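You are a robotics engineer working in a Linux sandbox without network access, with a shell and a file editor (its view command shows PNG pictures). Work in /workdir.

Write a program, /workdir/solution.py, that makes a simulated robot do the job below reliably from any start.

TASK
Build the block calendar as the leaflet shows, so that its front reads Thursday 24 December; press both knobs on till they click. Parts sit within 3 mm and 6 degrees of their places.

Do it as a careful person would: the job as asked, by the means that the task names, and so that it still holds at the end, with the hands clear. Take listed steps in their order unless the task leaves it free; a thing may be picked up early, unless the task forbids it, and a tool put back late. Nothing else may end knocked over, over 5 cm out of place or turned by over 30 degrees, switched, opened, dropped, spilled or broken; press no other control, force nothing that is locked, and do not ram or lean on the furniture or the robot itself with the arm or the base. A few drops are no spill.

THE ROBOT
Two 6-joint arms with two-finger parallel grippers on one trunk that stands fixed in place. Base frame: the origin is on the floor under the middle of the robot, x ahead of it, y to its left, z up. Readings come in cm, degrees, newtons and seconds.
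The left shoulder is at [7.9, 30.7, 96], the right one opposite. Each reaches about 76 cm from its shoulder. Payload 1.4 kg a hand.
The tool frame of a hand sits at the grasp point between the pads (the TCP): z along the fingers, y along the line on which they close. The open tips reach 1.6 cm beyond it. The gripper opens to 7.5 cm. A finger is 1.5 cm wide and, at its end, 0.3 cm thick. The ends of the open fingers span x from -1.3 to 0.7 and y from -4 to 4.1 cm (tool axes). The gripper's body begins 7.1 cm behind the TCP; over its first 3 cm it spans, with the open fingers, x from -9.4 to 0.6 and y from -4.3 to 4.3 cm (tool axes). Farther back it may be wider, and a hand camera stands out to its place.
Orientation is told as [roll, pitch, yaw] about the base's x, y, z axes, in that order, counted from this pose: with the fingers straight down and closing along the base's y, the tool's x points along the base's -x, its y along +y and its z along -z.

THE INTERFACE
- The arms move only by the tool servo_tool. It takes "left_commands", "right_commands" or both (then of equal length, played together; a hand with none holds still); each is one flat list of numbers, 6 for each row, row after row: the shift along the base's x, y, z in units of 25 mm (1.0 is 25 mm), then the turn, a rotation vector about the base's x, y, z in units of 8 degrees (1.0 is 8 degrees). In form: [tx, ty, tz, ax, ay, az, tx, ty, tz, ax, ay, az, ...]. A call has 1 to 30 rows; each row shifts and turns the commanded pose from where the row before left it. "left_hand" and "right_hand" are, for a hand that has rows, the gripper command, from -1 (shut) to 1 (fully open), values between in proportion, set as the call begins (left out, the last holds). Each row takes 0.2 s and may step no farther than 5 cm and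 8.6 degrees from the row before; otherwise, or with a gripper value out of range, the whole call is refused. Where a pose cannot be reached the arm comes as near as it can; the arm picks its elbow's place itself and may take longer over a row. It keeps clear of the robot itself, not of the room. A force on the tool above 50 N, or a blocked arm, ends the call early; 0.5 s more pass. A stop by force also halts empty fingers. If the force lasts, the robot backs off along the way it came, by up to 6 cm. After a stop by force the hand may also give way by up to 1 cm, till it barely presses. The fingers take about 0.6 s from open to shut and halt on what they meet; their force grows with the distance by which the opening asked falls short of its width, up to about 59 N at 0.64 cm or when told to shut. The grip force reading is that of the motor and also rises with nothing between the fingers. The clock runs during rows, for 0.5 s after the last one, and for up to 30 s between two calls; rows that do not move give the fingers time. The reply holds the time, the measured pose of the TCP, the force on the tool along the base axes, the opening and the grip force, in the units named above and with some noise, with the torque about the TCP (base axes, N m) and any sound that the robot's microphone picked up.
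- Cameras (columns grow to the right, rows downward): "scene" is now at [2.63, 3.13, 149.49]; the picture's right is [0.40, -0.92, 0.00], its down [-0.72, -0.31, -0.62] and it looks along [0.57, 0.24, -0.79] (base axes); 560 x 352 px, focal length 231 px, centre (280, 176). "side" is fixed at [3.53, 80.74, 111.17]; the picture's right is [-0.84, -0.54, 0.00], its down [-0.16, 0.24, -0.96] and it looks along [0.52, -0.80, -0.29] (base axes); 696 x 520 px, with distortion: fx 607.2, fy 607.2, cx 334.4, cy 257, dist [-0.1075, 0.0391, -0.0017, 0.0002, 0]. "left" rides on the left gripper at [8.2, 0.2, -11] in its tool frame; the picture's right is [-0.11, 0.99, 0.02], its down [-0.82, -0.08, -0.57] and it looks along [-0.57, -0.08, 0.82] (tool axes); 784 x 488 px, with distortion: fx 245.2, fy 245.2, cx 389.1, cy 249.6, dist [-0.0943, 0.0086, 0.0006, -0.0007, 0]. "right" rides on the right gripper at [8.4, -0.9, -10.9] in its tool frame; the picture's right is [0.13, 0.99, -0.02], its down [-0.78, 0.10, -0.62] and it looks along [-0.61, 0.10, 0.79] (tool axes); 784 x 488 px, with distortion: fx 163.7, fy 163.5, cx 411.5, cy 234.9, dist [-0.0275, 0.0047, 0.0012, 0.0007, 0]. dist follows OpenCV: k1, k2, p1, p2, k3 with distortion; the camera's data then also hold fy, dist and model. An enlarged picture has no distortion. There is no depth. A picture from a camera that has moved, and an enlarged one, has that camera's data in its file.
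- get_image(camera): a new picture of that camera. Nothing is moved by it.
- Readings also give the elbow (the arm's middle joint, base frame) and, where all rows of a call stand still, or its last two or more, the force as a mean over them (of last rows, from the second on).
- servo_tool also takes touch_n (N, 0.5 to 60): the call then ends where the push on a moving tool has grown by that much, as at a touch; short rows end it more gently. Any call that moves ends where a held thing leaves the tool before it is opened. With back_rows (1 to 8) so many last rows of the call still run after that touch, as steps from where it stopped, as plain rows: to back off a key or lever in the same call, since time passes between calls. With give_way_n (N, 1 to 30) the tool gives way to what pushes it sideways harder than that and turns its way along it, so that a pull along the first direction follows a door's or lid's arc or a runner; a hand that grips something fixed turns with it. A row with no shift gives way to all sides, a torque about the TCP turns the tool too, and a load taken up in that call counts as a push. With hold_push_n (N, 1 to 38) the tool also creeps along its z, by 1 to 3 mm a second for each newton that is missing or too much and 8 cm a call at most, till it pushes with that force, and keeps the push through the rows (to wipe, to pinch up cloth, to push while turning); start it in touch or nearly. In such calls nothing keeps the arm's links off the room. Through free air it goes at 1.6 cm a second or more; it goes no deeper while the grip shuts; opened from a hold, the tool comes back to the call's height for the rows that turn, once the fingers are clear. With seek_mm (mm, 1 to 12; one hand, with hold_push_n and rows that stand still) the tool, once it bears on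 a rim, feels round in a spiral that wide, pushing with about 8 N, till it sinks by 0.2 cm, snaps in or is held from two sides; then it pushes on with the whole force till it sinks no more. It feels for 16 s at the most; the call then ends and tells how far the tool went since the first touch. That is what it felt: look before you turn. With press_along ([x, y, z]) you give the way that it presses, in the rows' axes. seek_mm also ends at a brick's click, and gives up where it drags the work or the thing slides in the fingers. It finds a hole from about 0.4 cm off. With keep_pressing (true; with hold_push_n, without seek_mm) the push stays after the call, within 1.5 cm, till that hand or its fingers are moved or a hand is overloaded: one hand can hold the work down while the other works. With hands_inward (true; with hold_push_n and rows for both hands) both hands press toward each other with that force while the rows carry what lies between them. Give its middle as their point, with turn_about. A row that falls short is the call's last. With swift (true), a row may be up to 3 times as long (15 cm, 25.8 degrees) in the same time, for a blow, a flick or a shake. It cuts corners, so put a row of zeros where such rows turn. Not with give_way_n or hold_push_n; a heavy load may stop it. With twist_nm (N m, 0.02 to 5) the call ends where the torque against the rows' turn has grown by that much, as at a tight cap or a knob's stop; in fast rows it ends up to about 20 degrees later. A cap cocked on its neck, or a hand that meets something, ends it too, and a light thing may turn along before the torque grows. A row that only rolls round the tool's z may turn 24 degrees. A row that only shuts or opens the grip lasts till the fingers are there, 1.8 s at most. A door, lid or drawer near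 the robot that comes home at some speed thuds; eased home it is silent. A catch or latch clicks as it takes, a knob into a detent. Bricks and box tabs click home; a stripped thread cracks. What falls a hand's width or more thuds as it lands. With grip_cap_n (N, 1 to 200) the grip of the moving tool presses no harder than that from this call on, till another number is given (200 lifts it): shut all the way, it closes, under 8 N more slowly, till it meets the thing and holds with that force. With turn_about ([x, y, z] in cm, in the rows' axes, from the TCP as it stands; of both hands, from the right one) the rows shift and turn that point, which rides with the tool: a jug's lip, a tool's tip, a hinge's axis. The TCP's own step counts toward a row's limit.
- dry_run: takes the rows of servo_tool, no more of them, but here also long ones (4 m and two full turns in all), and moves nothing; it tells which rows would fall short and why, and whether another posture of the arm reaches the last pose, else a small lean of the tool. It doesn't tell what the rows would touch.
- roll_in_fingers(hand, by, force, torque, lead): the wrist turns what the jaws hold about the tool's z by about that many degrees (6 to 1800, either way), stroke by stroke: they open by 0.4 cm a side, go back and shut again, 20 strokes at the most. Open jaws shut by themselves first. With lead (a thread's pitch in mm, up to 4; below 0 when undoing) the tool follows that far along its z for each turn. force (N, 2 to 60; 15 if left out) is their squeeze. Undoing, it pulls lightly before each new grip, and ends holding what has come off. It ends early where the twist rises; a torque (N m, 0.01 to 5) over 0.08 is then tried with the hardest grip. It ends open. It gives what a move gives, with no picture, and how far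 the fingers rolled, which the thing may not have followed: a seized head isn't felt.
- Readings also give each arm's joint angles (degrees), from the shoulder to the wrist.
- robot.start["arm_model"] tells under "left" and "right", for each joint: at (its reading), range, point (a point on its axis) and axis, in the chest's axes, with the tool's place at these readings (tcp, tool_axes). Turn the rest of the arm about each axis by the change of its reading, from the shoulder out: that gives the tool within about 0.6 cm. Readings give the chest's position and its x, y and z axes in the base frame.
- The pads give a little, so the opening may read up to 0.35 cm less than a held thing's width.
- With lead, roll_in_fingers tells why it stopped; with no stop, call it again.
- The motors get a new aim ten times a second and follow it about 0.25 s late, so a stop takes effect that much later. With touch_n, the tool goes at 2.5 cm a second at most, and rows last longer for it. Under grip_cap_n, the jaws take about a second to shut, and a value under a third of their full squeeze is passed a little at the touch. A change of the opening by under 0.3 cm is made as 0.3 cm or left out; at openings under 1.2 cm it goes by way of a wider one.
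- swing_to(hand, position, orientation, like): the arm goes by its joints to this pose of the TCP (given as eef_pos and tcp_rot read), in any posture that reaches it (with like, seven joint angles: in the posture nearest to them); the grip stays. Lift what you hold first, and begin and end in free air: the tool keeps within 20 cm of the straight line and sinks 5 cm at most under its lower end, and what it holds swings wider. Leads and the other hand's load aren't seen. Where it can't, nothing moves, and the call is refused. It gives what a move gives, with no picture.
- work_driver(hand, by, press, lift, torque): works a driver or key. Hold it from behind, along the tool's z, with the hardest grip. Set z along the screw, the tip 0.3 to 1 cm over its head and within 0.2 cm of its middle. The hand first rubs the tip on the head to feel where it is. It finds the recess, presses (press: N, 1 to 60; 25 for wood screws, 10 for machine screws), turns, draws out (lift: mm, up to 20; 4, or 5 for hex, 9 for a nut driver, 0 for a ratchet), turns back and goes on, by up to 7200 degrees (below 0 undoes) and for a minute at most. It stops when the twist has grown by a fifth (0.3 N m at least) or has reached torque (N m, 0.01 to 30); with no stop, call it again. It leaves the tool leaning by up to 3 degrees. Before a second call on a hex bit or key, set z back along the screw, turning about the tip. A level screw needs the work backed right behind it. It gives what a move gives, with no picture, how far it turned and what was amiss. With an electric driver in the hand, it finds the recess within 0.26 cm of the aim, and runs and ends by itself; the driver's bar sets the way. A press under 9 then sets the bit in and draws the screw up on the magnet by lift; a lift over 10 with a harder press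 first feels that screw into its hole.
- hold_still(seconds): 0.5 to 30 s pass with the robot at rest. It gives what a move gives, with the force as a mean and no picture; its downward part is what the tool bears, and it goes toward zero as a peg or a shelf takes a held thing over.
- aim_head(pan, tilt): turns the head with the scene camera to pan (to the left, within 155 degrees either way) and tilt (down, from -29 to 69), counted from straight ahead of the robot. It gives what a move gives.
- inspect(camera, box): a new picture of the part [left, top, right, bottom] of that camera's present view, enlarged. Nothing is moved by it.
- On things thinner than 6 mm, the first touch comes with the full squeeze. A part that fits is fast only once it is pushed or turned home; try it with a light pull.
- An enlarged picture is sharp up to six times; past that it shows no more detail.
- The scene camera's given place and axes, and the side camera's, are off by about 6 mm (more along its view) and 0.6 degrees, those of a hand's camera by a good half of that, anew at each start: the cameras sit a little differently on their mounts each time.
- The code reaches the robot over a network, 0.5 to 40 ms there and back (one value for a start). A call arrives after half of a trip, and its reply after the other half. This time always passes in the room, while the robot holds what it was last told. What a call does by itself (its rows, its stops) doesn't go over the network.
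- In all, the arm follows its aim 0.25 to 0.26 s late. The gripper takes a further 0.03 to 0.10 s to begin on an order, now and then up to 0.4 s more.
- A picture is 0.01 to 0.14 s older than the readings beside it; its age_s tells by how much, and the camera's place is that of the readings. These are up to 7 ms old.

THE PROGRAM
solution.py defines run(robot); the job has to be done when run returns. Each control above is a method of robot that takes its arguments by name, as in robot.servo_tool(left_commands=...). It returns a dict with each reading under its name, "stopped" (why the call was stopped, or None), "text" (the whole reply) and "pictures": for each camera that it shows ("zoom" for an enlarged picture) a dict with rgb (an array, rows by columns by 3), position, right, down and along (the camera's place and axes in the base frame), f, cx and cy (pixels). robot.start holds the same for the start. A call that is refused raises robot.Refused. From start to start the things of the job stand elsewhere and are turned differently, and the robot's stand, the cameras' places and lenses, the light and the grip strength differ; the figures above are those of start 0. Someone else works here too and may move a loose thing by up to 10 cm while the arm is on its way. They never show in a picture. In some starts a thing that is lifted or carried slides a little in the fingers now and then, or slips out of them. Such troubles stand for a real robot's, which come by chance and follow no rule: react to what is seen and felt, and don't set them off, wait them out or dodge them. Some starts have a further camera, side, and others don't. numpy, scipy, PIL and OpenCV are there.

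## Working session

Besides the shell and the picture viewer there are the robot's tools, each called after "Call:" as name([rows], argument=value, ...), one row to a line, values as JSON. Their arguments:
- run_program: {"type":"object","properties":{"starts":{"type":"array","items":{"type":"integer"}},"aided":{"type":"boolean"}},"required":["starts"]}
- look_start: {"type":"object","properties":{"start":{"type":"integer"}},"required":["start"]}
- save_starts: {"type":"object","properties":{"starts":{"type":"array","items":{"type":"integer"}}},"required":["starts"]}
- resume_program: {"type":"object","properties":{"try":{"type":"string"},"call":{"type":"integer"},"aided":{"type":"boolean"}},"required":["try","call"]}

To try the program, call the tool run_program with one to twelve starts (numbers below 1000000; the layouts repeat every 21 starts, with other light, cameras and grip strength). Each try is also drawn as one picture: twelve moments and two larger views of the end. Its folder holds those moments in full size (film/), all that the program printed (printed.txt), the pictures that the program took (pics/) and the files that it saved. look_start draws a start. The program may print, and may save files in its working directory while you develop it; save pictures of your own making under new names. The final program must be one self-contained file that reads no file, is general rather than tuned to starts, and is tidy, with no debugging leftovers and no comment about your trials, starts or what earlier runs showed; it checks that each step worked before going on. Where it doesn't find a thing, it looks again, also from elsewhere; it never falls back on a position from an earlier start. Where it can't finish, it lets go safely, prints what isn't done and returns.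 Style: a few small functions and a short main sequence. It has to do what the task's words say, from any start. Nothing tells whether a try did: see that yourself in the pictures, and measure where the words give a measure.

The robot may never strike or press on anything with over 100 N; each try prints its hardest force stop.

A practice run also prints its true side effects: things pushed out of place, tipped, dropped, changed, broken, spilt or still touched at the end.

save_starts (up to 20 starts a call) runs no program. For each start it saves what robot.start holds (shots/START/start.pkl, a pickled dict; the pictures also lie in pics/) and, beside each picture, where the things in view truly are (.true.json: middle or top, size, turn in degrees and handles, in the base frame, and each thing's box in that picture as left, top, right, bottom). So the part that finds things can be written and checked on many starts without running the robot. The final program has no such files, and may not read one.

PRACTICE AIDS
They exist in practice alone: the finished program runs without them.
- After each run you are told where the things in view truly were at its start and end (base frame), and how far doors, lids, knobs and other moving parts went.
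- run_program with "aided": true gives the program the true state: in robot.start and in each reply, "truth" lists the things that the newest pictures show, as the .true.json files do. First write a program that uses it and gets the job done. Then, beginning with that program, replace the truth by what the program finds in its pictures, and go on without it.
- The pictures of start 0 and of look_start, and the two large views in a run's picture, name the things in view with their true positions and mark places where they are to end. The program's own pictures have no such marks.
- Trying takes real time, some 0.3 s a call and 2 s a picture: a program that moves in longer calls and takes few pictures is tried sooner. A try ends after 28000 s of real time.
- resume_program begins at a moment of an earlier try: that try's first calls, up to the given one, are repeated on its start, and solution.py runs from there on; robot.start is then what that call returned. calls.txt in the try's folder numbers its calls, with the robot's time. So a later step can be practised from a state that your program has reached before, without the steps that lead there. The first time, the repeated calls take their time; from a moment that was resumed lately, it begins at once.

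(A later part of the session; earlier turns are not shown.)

Call:
run_program(starts=[7], aided=true)

```text
start 7: the program crashed; ended at 0 s after 0 calls; force stops 0; side effects: none; picture: runs/009_start7/film.png
truly, at the start (base frame, cm): calendar plinth middle [57.7, 18.1, 74.9], turned -106.0 degrees; red number cube middle [49.8, 2.6, 75.6], turned -96.0 degrees; green number cube middle [48.2, 25.4, 75.6], turned -1.0 degrees; weekday bar middle [36.0, 39.9, 74.6], turned -160.0 degrees; month bar middle [38.9, 3.0, 74.6], turned -137.0 degrees; side post middle [46.3, 31.4, 77.3], turned -179.0 degrees; side post middle [42.8, 17.6, 77.3], turned 122.0 degrees; top rail middle [54.5, -10.1, 74.3], turned 161.0 degrees; red knob middle [44.7, -12.1, 74.4], turned 3.0 degrees; red knob middle [58.3, 28.0, 74.4], turned -1.0 degrees; post holder middle [57.9, 44.4, 74.6], turned -96.0 degrees
truly, at the end (base frame, cm): calendar plinth middle [57.7, 18.1, 74.9], turned -106.0 degrees; red number cube middle [49.8, 2.6, 75.6], turned -96.0 degrees; green number cube middle [48.2, 25.4, 75.6], turned -1.0 degrees; weekday bar middle [36.0, 39.9, 74.6], turned -160.0 degrees; month bar middle [38.9, 3.0, 74.6], turned -137.0 degrees; side post middle [46.3, 31.4, 77.3], turned -179.0 degrees; side post middle [42.8, 17.6, 77.3], turned 122.0 degrees; top rail middle [54.5, -10.1, 74.3], turned 161.0 degrees; red knob middle [44.7, -12.1, 74.4], turned 3.0 degrees; red knob middle [58.3, 28.0, 74.4], turned -1.0 degrees; post holder middle [57.9, 44.4, 74.6], turned -96.0 degrees
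Traceback (most recent call last):
  File "solution.py", line 287, in <module>
    @dataclasses.dataclass
     ^^^^^^^^^^^
NameError: name 'dataclasses' is not defined. Did you forget to import 'dataclasses'?
```

```bash
cd /workdir && ls -la src exp && cat build.py && cat src/a_geom.py src/b_kin.py
```

```text
exp:
total 52
drwxr-xr-x 2 agent agent 4096 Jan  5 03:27 .
drwxr-xr-x 9 agent agent 4096 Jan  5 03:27 ..
-rw-r--r-- 1 agent agent 2606 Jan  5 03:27 aided.py
-rw-r--r-- 1 agent agent 2598 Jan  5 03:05 arm0.py
-rw-r--r-- 1 agent agent 2788 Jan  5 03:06 close0.py
-rw-r--r-- 1 agent agent 3716 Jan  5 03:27 dev.py
-rw-r--r-- 1 agent agent 2218 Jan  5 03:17 fine0.py
-rw-r--r-- 1 agent agent 1849 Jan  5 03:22 models0.py
-rw-r--r-- 1 agent agent  796 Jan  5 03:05 survey0.py
-rw-r--r-- 1 agent agent 1809 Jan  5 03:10 t1.py
-rw-r--r-- 1 agent agent 2052 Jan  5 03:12 t2.py
-rw-r--r-- 1 agent agent 2950 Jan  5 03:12 t3.py
-rw-r--r-- 1 agent agent 1913 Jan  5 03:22 t4.py

src:
total 84
drwxr-xr-x 2 agent agent 4096 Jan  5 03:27 .
drwxr-xr-x 9 agent agent 4096 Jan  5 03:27 ..
-rw-r--r-- 1 agent agent 1723 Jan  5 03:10 a_geom.py
-rw-r--r-- 1 agent agent 2738 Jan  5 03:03 b_kin.py
-rw-r--r-- 1 agent agent 5927 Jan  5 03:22 c_shapes.py
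-rw-r--r-- 1 agent agent 4994 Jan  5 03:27 d_parts.py
-rw-r--r-- 1 agent agent 7632 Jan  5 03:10 e_fit.py
-rw-r--r-- 1 agent agent 3587 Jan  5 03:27 f_state.py
-rw-r--r-- 1 agent agent 5501 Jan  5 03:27 g_arm.py
-rw-r--r-- 1 agent agent 8659 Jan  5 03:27 h_bench.py
-rw-r--r-- 1 agent agent 9696 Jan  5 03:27 j_plan.py
-rw-r--r-- 1 agent agent 6678 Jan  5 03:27 k_act.py
import sys,glob
files=sorted(glob.glob('src/*.py'))+['exp/'+a+'.py' for a in sys.argv[1:]]
open('solution.py','w').write('\n\n\n'.join(open(f).read().strip('\n') for f in files)+'\n')
compile(open('solution.py').read(),'solution.py','exec')
import collections
import functools
import itertools

import cv2
import numpy as np
from scipy import ndimage
from scipy.spatial import ConvexHull
from scipy.spatial.transform import Rotation

X, Y, Z = np.eye(3)
rad = np.radians


# ---------------------------------------------------------------- poses (4 x 4, in cm and radians)

def pose(shift=(0, 0, 0), turn=(0, 0, 0)):
    """Poses from shifts and rotation vectors; both may be stacks."""
    shift, turn = np.broadcast_arrays(np.asarray(shift, float), np.asarray(turn, float))
    out = np.zeros(shift.shape[:-1] + (4, 4))
    out[..., :3, :3] = Rotation.from_rotvec(turn.reshape(-1, 3).copy()).as_matrix().reshape(shift.shape + (3,))
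    out[..., :3, 3] = shift
    out[..., 3, 3] = 1
    return out


inv = np.linalg.inv


def apply(T, points):
    return points @ np.swapaxes(T[..., :3, :3], -1, -2) + T[..., None, :3, 3]


def gap(a, b):
    """Shift and rotation vector, in the outer axes, that take pose a to pose b."""
    turn = Rotation.from_matrix(b[..., :3, :3] @ np.swapaxes(a[..., :3, :3], -1, -2)).as_rotvec()
    return np.concatenate([b[..., :3, 3] - a[..., :3, 3], turn], -1)


def moved(T, step):
    """The inverse of gap: pose T, shifted and turned about its own origin."""
    step = np.asarray(step, float)
    out = pose(turn=step[..., 3:]) @ T
    out[..., :3, 3] = T[..., :3, 3] + step[..., :3]
    return out


def norm(v):
    return np.linalg.norm(v, axis=-1)


def unit(v):
    return v / np.maximum(norm(v), 1e-9)[..., None]


def dot(a, b):
    return (a * b).sum(-1)


def angle(a, b, axis):
    """Signed angle from a to b about the axis."""
    return np.arctan2(dot(np.cross(a, b), axis), dot(a, b) - dot(a, axis) * dot(b, axis))
# ---------------------------------------------------------------- kinematics

JOINTS = [0, 1, 3, 4, 5, 6]


class Chain:
    """One arm: a turntable, three parallel hinges and a two-axis wrist."""

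    def __init__(self, model, chest):
        self.rest = rad(model["at"])[JOINTS]
        self.limits = rad(model["range"])[JOINTS]
        self.points = np.array(model["point"])[JOINTS] + chest
        self.axes = unit(np.array(model["axis"])[JOINTS])
        turn = Rotation.from_matrix(np.transpose(model["tool_axes"])).as_rotvec()
        self.tool = pose(np.add(model["tcp"], chest), turn)
        self.wrist = self.points[4] + self.axes[4] * dot(self.points[5] - self.points[4], self.axes[4])
        self.out = np.cross(self.axes[1], Z)

    def links(self, q):
        """How each link has moved from the rest posture."""
        T, links = np.eye(4), []
        for j, (point, axis) in enumerate(zip(self.points, self.axes)):
            T = T @ pose(point, (q - self.rest)[..., j, None] * axis) @ pose(-point)
            links.append(T)
        return links

    def forward(self, q):
        return self.links(q)[-1] @ self.tool

    def inverse(self, T):
        """Joint angles for tool poses, and the least room to a joint's end (below 0: out of reach)."""
        base, shoulder, elbow, hinge = self.points[:4]
        across = self.axes[1]
        change = T @ inv(self.tool)
        R = change[..., :3, :3]
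        wrist = R @ self.wrist + change[..., :3, 3] - base
        swing = angle(self.out, wrist, self.axes[0])
        back = pose(turn=-swing[..., None] * self.axes[0])[..., :3, :3]
        R, wrist = back @ R, (back @ wrist[..., None])[..., 0] + base
        pitch = angle(self.axes[5], R @ self.axes[5], across)
        tilt = pose(turn=pitch[..., None] * across)[..., :3, :3]
        span = wrist + tilt @ (hinge - self.wrist) - shoulder
        upper, fore, length = norm(elbow - shoulder), norm(hinge - elbow), norm(span)
        bend = np.arccos(np.clip((length ** 2 - upper ** 2 - fore ** 2) / (2 * upper * fore), -1, 1))
        lift = angle(elbow - shoulder, span, across) - np.arctan2(fore * np.sin(bend), upper + fore * np.cos(bend))
        fold = bend - angle(elbow - shoulder, hinge - elbow, across)
        R = np.swapaxes(tilt, -1, -2) @ R
        yaw = angle(self.axes[5], R @ self.axes[5], self.axes[4])
        roll = angle(self.axes[4] @ R, self.axes[4], self.axes[5])
        q = self.rest + np.stack([swing, lift, fold, pitch - lift - fold, yaw, roll], -1)
        middle = self.limits.mean(1)
        q = (q - middle + np.pi) % (2 * np.pi) - np.pi + middle
        room = np.minimum(q - self.limits[:, 0], self.limits[:, 1] - q).min(-1)
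        return q, np.minimum(room, bend - rad(15))
```

```bash
cd /workdir && cat src/c_shapes.py src/d_parts.py src/e_fit.py
```

```text
# ---------------------------------------------------------------- shapes

class Solid:
    """The convex hull of some points."""

    def __init__(self, corners):
        self.corners = np.asarray(corners, float)
        planes = np.unique(ConvexHull(self.corners).equations.round(6), axis=0)
        self.normals, self.offsets = planes[:, :3], planes[:, 3]

    def distance(self, points):
        return (points @ self.normals.T + self.offsets).max(-1)

    def hides(self, points, eye, margin):
        """Whether the solid, grown by the margin, lies between each point and the eye."""
        start = points @ self.normals.T + self.offsets - margin
        rate = (eye - points) @ self.normals.T + 1e-12
        enter = np.where(rate < 0, -start / rate, 0).max(-1)
        leave = np.where(rate > 0, -start / rate, 1).min(-1)
        return enter < leave

    def outline(self, eye, count=60):
        """Points of the silhouette, and its direction there."""
        rays = self.corners - eye
        sight = unit(rays.mean(0))
        across = unit(np.cross(sight, (0.1, 0.2, 1)))
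        flat = rays @ np.stack([across, np.cross(sight, across)], 1) / (rays @ sight)[:, None]
        loop = ConvexHull(flat).vertices
        loop = np.append(loop, loop[0])
        way = np.append(0, np.cumsum(norm(np.diff(flat[loop], axis=0))))
        at = (np.arange(count) + 0.5) / count * way[-1]
        step = np.searchsorted(way, at) - 1
        a, b = self.corners[loop[step]], self.corners[loop[step + 1]]
        return a + ((at - way[step]) / np.diff(way)[step])[:, None] * (b - a), unit(b - a)


def box(x, y, z):
    """Each side is a range, or a length that lies evenly about zero."""
    return Solid(list(itertools.product(*[(-s / 2, s / 2) if np.isscalar(s) else s for s in (x, y, z)])))


def circle(count):
    turns = np.arange(count) * 2 * np.pi / count
    return np.stack([np.cos(turns), np.sin(turns), 0 * turns], -1)


def turned(*profile):
    """A solid of revolution about z, from radii and heights."""
    return Solid(np.concatenate([radius * circle(36) + height * Z for radius, height in profile]))


def dotted(a, b, spacing):
    count = max(int(norm(b - a) / spacing), 1)
    return a + (np.arange(count)[:, None] + 0.5) / count * (b - a)


class Shape:
    """A part at its nominal size: the room that it takes and the edges that a camera sees of it."""

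    def __init__(self, boxes=(), bevel=0.0, rounded=()):
        self.bevel, self.rounded = bevel, rounded
        self.solids = [*boxes, *rounded]
        self.corners = np.concatenate([solid.corners for solid in self.solids])
        self.size = np.ptp(self.corners, axis=0)
        self.spacing = 0.1 + self.size.max() / 70
        self.edges = np.concatenate([np.zeros((0, 4, 3))] + [self.box_edges(solid) for solid in boxes])
        self.marks = np.zeros((0, 3, 3))
        self.inked = np.zeros(0)

    def distance(self, points):
        return np.min([solid.distance(points) for solid in self.solids], axis=0)

    def box_edges(self, solid):
        """Points on the box's free edges, each with the edge's direction and its two faces' normals."""
        found = []
        for a, b in itertools.combinations(solid.corners, 2):
            if np.count_nonzero(a - b) == 1:
                first, second = np.diag(np.sign(a - solid.corners.mean(0)))[a == b]
                points = dotted(a, b, self.spacing)
                beside = [self.distance(points + side * (first - second)) for side in (-0.02, 0.02)]
                found += [(p, unit(b - a), first, second) for p in points[np.min(beside, axis=0) > 0]]
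        return np.array(found)

    def mark(self, points, tangents, normal, inked=0):
        """Adds a line on a face. For print, inked tells to which side of it the face gets brighter."""
        self.marks = np.concatenate([self.marks, np.stack(np.broadcast_arrays(points, tangents, normal), 1)])
        self.inked = np.append(self.inked, np.full(len(points), inked))

    def hole(self, middle, radius, normal):
        self.mark(middle + radius * circle(16), np.cross(Z, circle(16)), normal)

    def pocket(self, middle, length, width):
        corners = middle + np.array([(-1, -1, 0), (1, -1, 0), (1, 1, 0), (-1, 1, 0)]) * (length / 2, width / 2, 0)
        for a, b in zip(corners, np.roll(corners, 1, 0)):
            self.mark(dotted(a, b, self.spacing), unit(b - a), Z)

    def lines(self, eye):
        """What faces the eye: points, their lines' directions, their signs if printed, and their weights."""
        points, tangents, first, second = np.swapaxes(self.edges, 0, 1)
        sight = unit(eye - points)
        facing = np.stack([dot(sight, first), dot(sight, second)])
        crease = facing.min(0) > 0
        out = unit(np.cross(tangents, sight))
        out = np.where(crease[:, None], unit(first + second), out * np.sign(dot(out, first + second))[:, None])
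        shown = (facing.max(0) > 0) & ~(crease & (facing.min(0) < 0.04)) & ~self.hides(points, eye, -0.01)
        points = points + self.bevel * (out - first - second)
        sets = [(points[shown], tangents[shown], 0, np.where(crease[shown], 0.5, 1.0))]
        points, tangents, normals = np.swapaxes(self.marks, 0, 1)
        shown = (dot(unit(eye - points), normals) > 0.3) & ~self.hides(points, eye, -0.01)
        sets.append((points[shown], tangents[shown], self.inked[shown], np.where(self.inked[shown], 0.7, 0.4)))
        for solid in self.rounded:
            points, tangents = solid.outline(eye)
            shown = ~self.hides(points, eye, -0.02)
            sets.append((points[shown], tangents[shown], 0, 0.8))
        sets = [(p, t, sign * np.ones(len(p)), weight * np.ones(len(p))) for p, t, sign, weight in sets]
        return [np.concatenate(column) for column in zip(*sets)]

    def hides(self, points, eye, margin):
        return np.any([solid.hides(points, eye, margin) for solid in self.solids], axis=0)


# ---------------------------------------------------------------- the kit, at its nominal size
# A part's axes are those of the finished calendar: x to the reader's right, y to the back, z up.

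POST_X, ROW_Y = 5.43, 1.41
UPRIGHT, FACE_DOWN, UPSIDE_DOWN, FACE_UP = ROLLS = pose(turn=np.outer(range(4), X) * np.pi / 2)
ON_END = pose(turn=np.outer((-1, 1), Y) * np.pi / 2)


def spins(count):
    return pose(turn=np.outer(range(count), Z) * 2 * np.pi / count)


def plinth_shape():
    shape = Shape([box(14.04, (-1.24, 4.06), 2.58), box(14.04, (-4.06, -1.24), (-1.29, -0.52))])
    shape.pocket((-POST_X, ROW_Y, 1.29), 1.28, 3.26)
    shape.pocket((POST_X, ROW_Y, 1.29), 1.28, 3.26)
    shape.pocket((0, ROW_Y, 1.29), 8.93, 4.68)
    shape.pocket((0, -2.73, -0.52), 8.82, 2.22)
    return shape


def post_shape():
    pin = turned((0.4, 1.2), (0.4, 3.82), (0.24, 3.98))
    return Shape([box(1.4, 4.2, (-2.55, 1.76)), box(1, 3, (-3.96, -2.55))], 0.11, [pin])


def rail_shape():
    ridges = [box(8.4, (y - 0.155, y + 0.155), (0.465, 0.725)) for y in (-1.28, 1.28)]
    shape = Shape([box(13.64, 4.2, (-0.725, 0.465)), *ridges])
    for x in (-POST_X, POST_X):
        shape.hole((x, 0, 0.465), 0.48, Z)
        shape.hole((x, 0, -0.725), 0.48, -Z)
    return shape


def knob_shape():
    shape = Shape(rounded=[turned((0.71, -1.04), (0.85, -0.58), (0.82, 0.45), (0.49, 0.88), (0.01, 1.06))])
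    shape.hole((0, 0, -1.04), 0.45, -Z)
    return shape


def lettered(size, bevel, ink, faces):
    return Shape([box(*size)], bevel)


@dataclasses.dataclass
class Kind:
    name: str
    shape: Shape
    grips: list                 # the line on which the fingers close, the point between them, the width there
    depth: float                # how far beyond the TCP that point is held
    rests: np.ndarray           # how it may be put on the table
    homes: tuple = ()           # its places on the plinth
    entry: float = 0.0          # how far above its place it meets the parts that guide it
    symmetry: int = 1           # how many turns about z look the same
    leans: tuple = ()           # turns out of a rest (axis times degrees) from which it drops back into it
    home_lean: float = 0.0      # a forward lean at its place that keeps the rear finger off the cubes


def kit():
    """The kinds of parts in the leaflet's order."""
    middle = np.zeros(3)
    cube = dict(grips=[(axis, middle, 4.2) for axis in (Y, X, Z)], depth=2.1, rests=np.concatenate([ROLLS, ON_END]),
                leans=[20 * axis for axis in (X, Y)])
    bar = dict(grips=[(axis, middle, 2.0) for axis in (Y, Z)], depth=1.4, rests=ROLLS, leans=[33 * X], entry=0.3)
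    return [
        Kind("plinth", plinth_shape(), [(Y, (0, ROW_Y, 0.6), 5.3)], 1.0, ROLLS[:1]),
        Kind("post", post_shape(), [(Y, 0.6 * Z, 4.2), (X, 0.6 * Z, 1.4)], 1.0, ROLLS[:1],
             homes=[(-POST_X, ROW_Y, 3.84), (POST_X, ROW_Y, 3.84)], entry=1.4, symmetry=2),
        Kind("red cube", lettered((4.2, 4.2, 4.2), 0.11, 1, ""), homes=[(-2.17, ROW_Y, 3.1)], entry=0.3, **cube),
        Kind("green cube", lettered((4.2, 4.2, 4.2), 0.11, 1, ""), homes=[(2.17, ROW_Y, 3.1)], entry=4.2, **cube),
        Kind("weekday bar", lettered((8.44, 2, 2), 0.1, -1, ""), homes=[(0, -2.72, 0.2)], home_lean=12, **bar),
        Kind("rail", rail_shape(), [(Y, -0.13 * Z, 4.2)], 1.25, ROLLS,
             homes=[(0, ROW_Y, 6.32)], entry=2.2, symmetry=2),
        Kind("knob", knob_shape(), [(Y, middle, 1.67)], 1.2, ROLLS[:1],
             homes=[(-POST_X, ROW_Y, 7.83), (POST_X, ROW_Y, 7.83)], entry=1.0, symmetry=24, leans=[8 * Y, 15 * Y]),
        Kind("month bar", lettered((8.44, 2, 2), 0.1, 1, ""), homes=[(0, ROW_Y, 7.79)], **bar),
    ]


# ---------------------------------------------------------------- the hand, in tool axes

# Sections of a finger from its tip back: z, the x of its slanted edge, its thickness.
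FINGER = [(1.6, -0.46, 0.29), (0.26, -1.62, 0.52), (-1.2, -2.9, 0.79), (-3, -4.8, 1.5), (-4.3, -6.6, 2.0),
          (-5.4, -9.4, 2.45), (-6.7, -9.4, 2.45)]


def finger(sections, side, opening, count=2):
    return [(x, side * (opening / 2 + y), z)
            for z, back, thick in sections for x in np.linspace(back, 0.65, count) for y in (0, thick)]


def hand_solids(opening):
    """The two fingertips, then the rest of the hand."""
    fingers = [Solid(finger(sections, side, opening)) for sections in (FINGER[:3], FINGER[2:]) for side in (-1, 1)]
    return fingers + [box((-9.4, 0.7), max(8.6, opening + 5), (-8.8, -6)), box((-7.5, -1.4), 6, (-30, -8.8))]


def hand_balls(opening):
    """Middles and radii of balls that cover the hand and its camera."""
    balls = [(*point, 0) for side in (-1, 1) for point in finger(FINGER, side, opening, 3)]
    balls += [(x, y, -7.4, 1.3) for x in (-7.6, -4, -0.5) for y in (-3, 0, 3)]
    balls += [(-4.4, 0, -11, 4), (-4.4, 0, -16.6, 6.5), (1.5, 0, -12, 0.8), (5, 0, -12, 0.8), (8.4, 0, -11.6, 2)]
    return np.array(balls)[:, :3], np.array(balls)[:, 3]


# ---------------------------------------------------------------- fitting a shape to a picture

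DIRECTIONS = 12


def camera_pose(picture):
    axes = np.stack([picture[key] for key in ("right", "down", "along")], 1)
    return pose(picture["position"], Rotation.from_matrix(axes).as_rotvec())


def sample(image, pixels):
    """The image at pixel places of any array shape."""
    flat = np.float32(pixels).reshape(len(pixels), -1, 2)
    values = cv2.remap(image, flat, None, cv2.INTER_LINEAR, borderMode=cv2.BORDER_REPLICATE)
    return values.reshape(pixels.shape[:-1] + image.shape[2:])


class View:
    """An enlarged picture, which has no distortion, with its edges."""

    def __init__(self, picture):
        self.rgb, self.f = picture["rgb"], picture["f"]
        self.centre = np.array([picture["cx"], picture["cy"]]) - 0.5
        self.size = np.array(self.rgb.shape[1::-1])
        self.smooth = cv2.GaussianBlur(np.float32(self.rgb), (0, 0), 0.8)

    def pixels(self, points):
        return self.f * points[..., :2] / np.maximum(points[..., 2:], 0.1) + self.centre

    def shows(self, points, border=4):
        pixels = self.pixels(points)
        return ((pixels > border) & (pixels < self.size - 1 - border)).all(-1)

    def edge_distance(self):
        """For each direction, how many pixels away the nearest edge across that direction is."""
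        image = cv2.GaussianBlur(np.sqrt(self.smooth + 10), (0, 0), 1.0)
        dx, dy = (np.int16(100 * cv2.Sobel(image, cv2.CV_32F, *order)) for order in ((1, 0), (0, 1)))
        strength = np.hypot(dx, dy)
        grain = float(np.median(strength[::4, ::4].max(-1)))
        rows, columns = np.nonzero(cv2.Canny(dx, dy, max(2 * grain, 30), max(3 * grain, 50), L2gradient=True))
        at = rows, columns, strength[rows, columns].argmax(-1)
        direction = np.arctan2(dy[at], dx[at]) / np.pi
        maps = []
        for k in range(DIRECTIONS):
            near = np.abs((direction - k / DIRECTIONS + 0.5) % 1 - 0.5) < 1.1 / DIRECTIONS
            blank = np.ones(self.rgb.shape[:2], np.uint8)
            blank[rows[near], columns[near]] = 0
            maps.append(cv2.distanceTransform(blank, cv2.DIST_L2, 3))
        return np.array(maps)


class Outline:
    """The lines of a shape that a view should show, at pose T in the camera's axes and in the shape's units."""

    def __init__(self, view, shape, T, hidden):
        self.view, self.T = view, T
        lines = shape.lines(inv(T)[:3, 3])
        points = apply(T, lines[0])
        shown = view.shows(points) & ~hidden(points)
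        self.share = shown.mean()
        self.points, self.tangents, self.signs, self.weights = (column[shown] for column in lines)

    def project(self, T):
        """Pixel places, the directions across the lines, and how the places move with the pose."""
        points = apply(T, self.points)
        pixels = self.view.pixels(points)
        along = unit(self.view.pixels(apply(T, self.points + 0.01 * self.tangents)) - pixels)
        rates = (self.view.pixels(apply(moved(T, 1e-4 * np.eye(6)), self.points)) - pixels) / 1e-4
        return pixels, along[:, ::-1] * (1, -1), rates

    def search(self, spread, count):
        """Poses within the spread (a covariance) at which the lines lie near edges of their direction."""
        chance = np.random.default_rng(0)
        pixels, across, rates = self.project(self.T)
        some = chance.permutation(len(pixels))[:140]
        root = np.linalg.cholesky(spread).T
        rates = np.float32(root @ rates[:, some].reshape(6, -1))
        sizes, axes = np.linalg.eigh(rates @ rates.T / len(some))
        sizes = np.sqrt(np.maximum(sizes, 1e-6))
        layer = np.round(np.arctan2(across[some, 1], across[some, 0]) / np.pi * DIRECTIONS).astype(int) % DIRECTIONS
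        steps = np.vstack([np.zeros(6), 1.3 * chance.normal(size=(3000, 6))])
        for reach in np.geomspace(max(sizes.max() / 3, 3), 2.5, 2 + int(np.log2(1 + sizes.max() / 4))):
            at = np.clip(pixels[some] + 0.5 + (steps @ rates).reshape(len(steps), -1, 2), 0, self.view.size - 1)
            at = at.astype(np.int32)
            away = self.view.edge_distance[layer, at[..., 1], at[..., 0]]
            cost = np.minimum(away / reach, 1) @ self.weights[some] / self.weights[some].sum()
            ranked, best = steps[np.argsort(cost + 0.002 * dot(steps, steps))[:600]], []
            while len(ranked) and len(best) < 24:
                best.append(ranked[0])
                ranked = ranked[norm((ranked - ranked[0]) @ axes * sizes) > 0.6 * reach]
            stray = chance.normal(size=(70, len(best), 6)) * np.minimum(0.35 * reach / sizes, 0.7) @ axes.T
            steps = np.vstack([best, (best + stray).reshape(-1, 6)])
        return moved(self.T, np.array(best[:count]) @ root)

    def offsets(self, pixels, across, reach):
        """How far across each line the best edge lies, and how clear it is (0 to 1)."""
        steps = np.arange(-reach - 1.5, reach + 1.6, 0.5)
        along = across[:, ::-1] * (1, -1) * np.where(self.signs, 0.3, 1)[:, None]
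        line = pixels[:, None] + steps[:, None] * across[:, None]
        colours = np.mean([sample(self.view.smooth, line + k * along[:, None]) for k in (-3, -1.5, 0, 1.5, 3)], 0)
        slope = (colours[:, 2:] - colours[:, :-2]) / np.sqrt(colours.mean((1, 2), keepdims=True) + 10)
        slope = np.where(self.signs[:, None], np.maximum(self.signs[:, None] * slope.mean(-1), 0), norm(slope))
        before, here, after = slope[:, :-2], slope[:, 1:-1], slope[:, 2:]
        peaks = np.where((here >= before) & (here > after), here, 0)
        best = np.arange(len(pixels)), (np.sqrt(peaks) * np.exp(-(steps[2:-2] / reach) ** 2)).argmax(1)
        bend = np.minimum(before[best] - 2 * here[best] + after[best], -1e-6)
        fraction = np.clip((before[best] - after[best]) / (2 * bend), -0.5, 0.5)
        return steps[2:-2][best[1]] + 0.5 * fraction, np.clip((peaks[best] - 0.08) / 0.25, 0, 1)

    def refine(self, T, prior, spread, reaches):
        """Draws the pose onto the edges. Gives it with the edges' information on it, their pull and the match."""
        stiffness = inv(spread)
        for reach in reaches:
            pixels, across, rates = self.project(T)
            offsets, clear = self.offsets(pixels, across, reach)
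            rates, step = dot(rates, across).T, np.zeros(6)
            for _ in range(3):
                weights = 0.3 * self.weights ** 2 * clear / (1 + ((offsets - rates @ step) / (0.4 * reach)) ** 2) ** 2
                information = rates.T @ (weights[:, None] * rates)
                step = np.linalg.solve(information + stiffness, rates.T @ (weights * offsets) + stiffness @ gap(T, prior))
            T = moved(T, step)
        left = offsets - rates @ step
        self.hits = np.minimum(2 * clear, 1) * np.exp(-(left / 1.5) ** 2)
        return Fit(np.average(self.hits, weights=self.weights), T, information, rates.T @ (weights * left), self.share)


Fit = collections.namedtuple("Fit", "match T information pull share")


def fit_shape(view, shape, prior, spread, hidden):
    """The best pose of the shape near the prior one, or None if too little of it is in view."""
    outline = Outline(view, shape, prior, hidden)
    if len(outline.points) < 15:
        return None
    fits = [outline.refine(T, prior, spread, (5, 3, 2.5)) for T in outline.search(spread, 4)]
    best = max(fits, key=lambda fit: fit.match)
    outline = Outline(view, shape, best.T, hidden)
    return outline.refine(best.T, prior, spread, (4, 3, 2, 2)) if len(outline.points) >= 15 else None
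```

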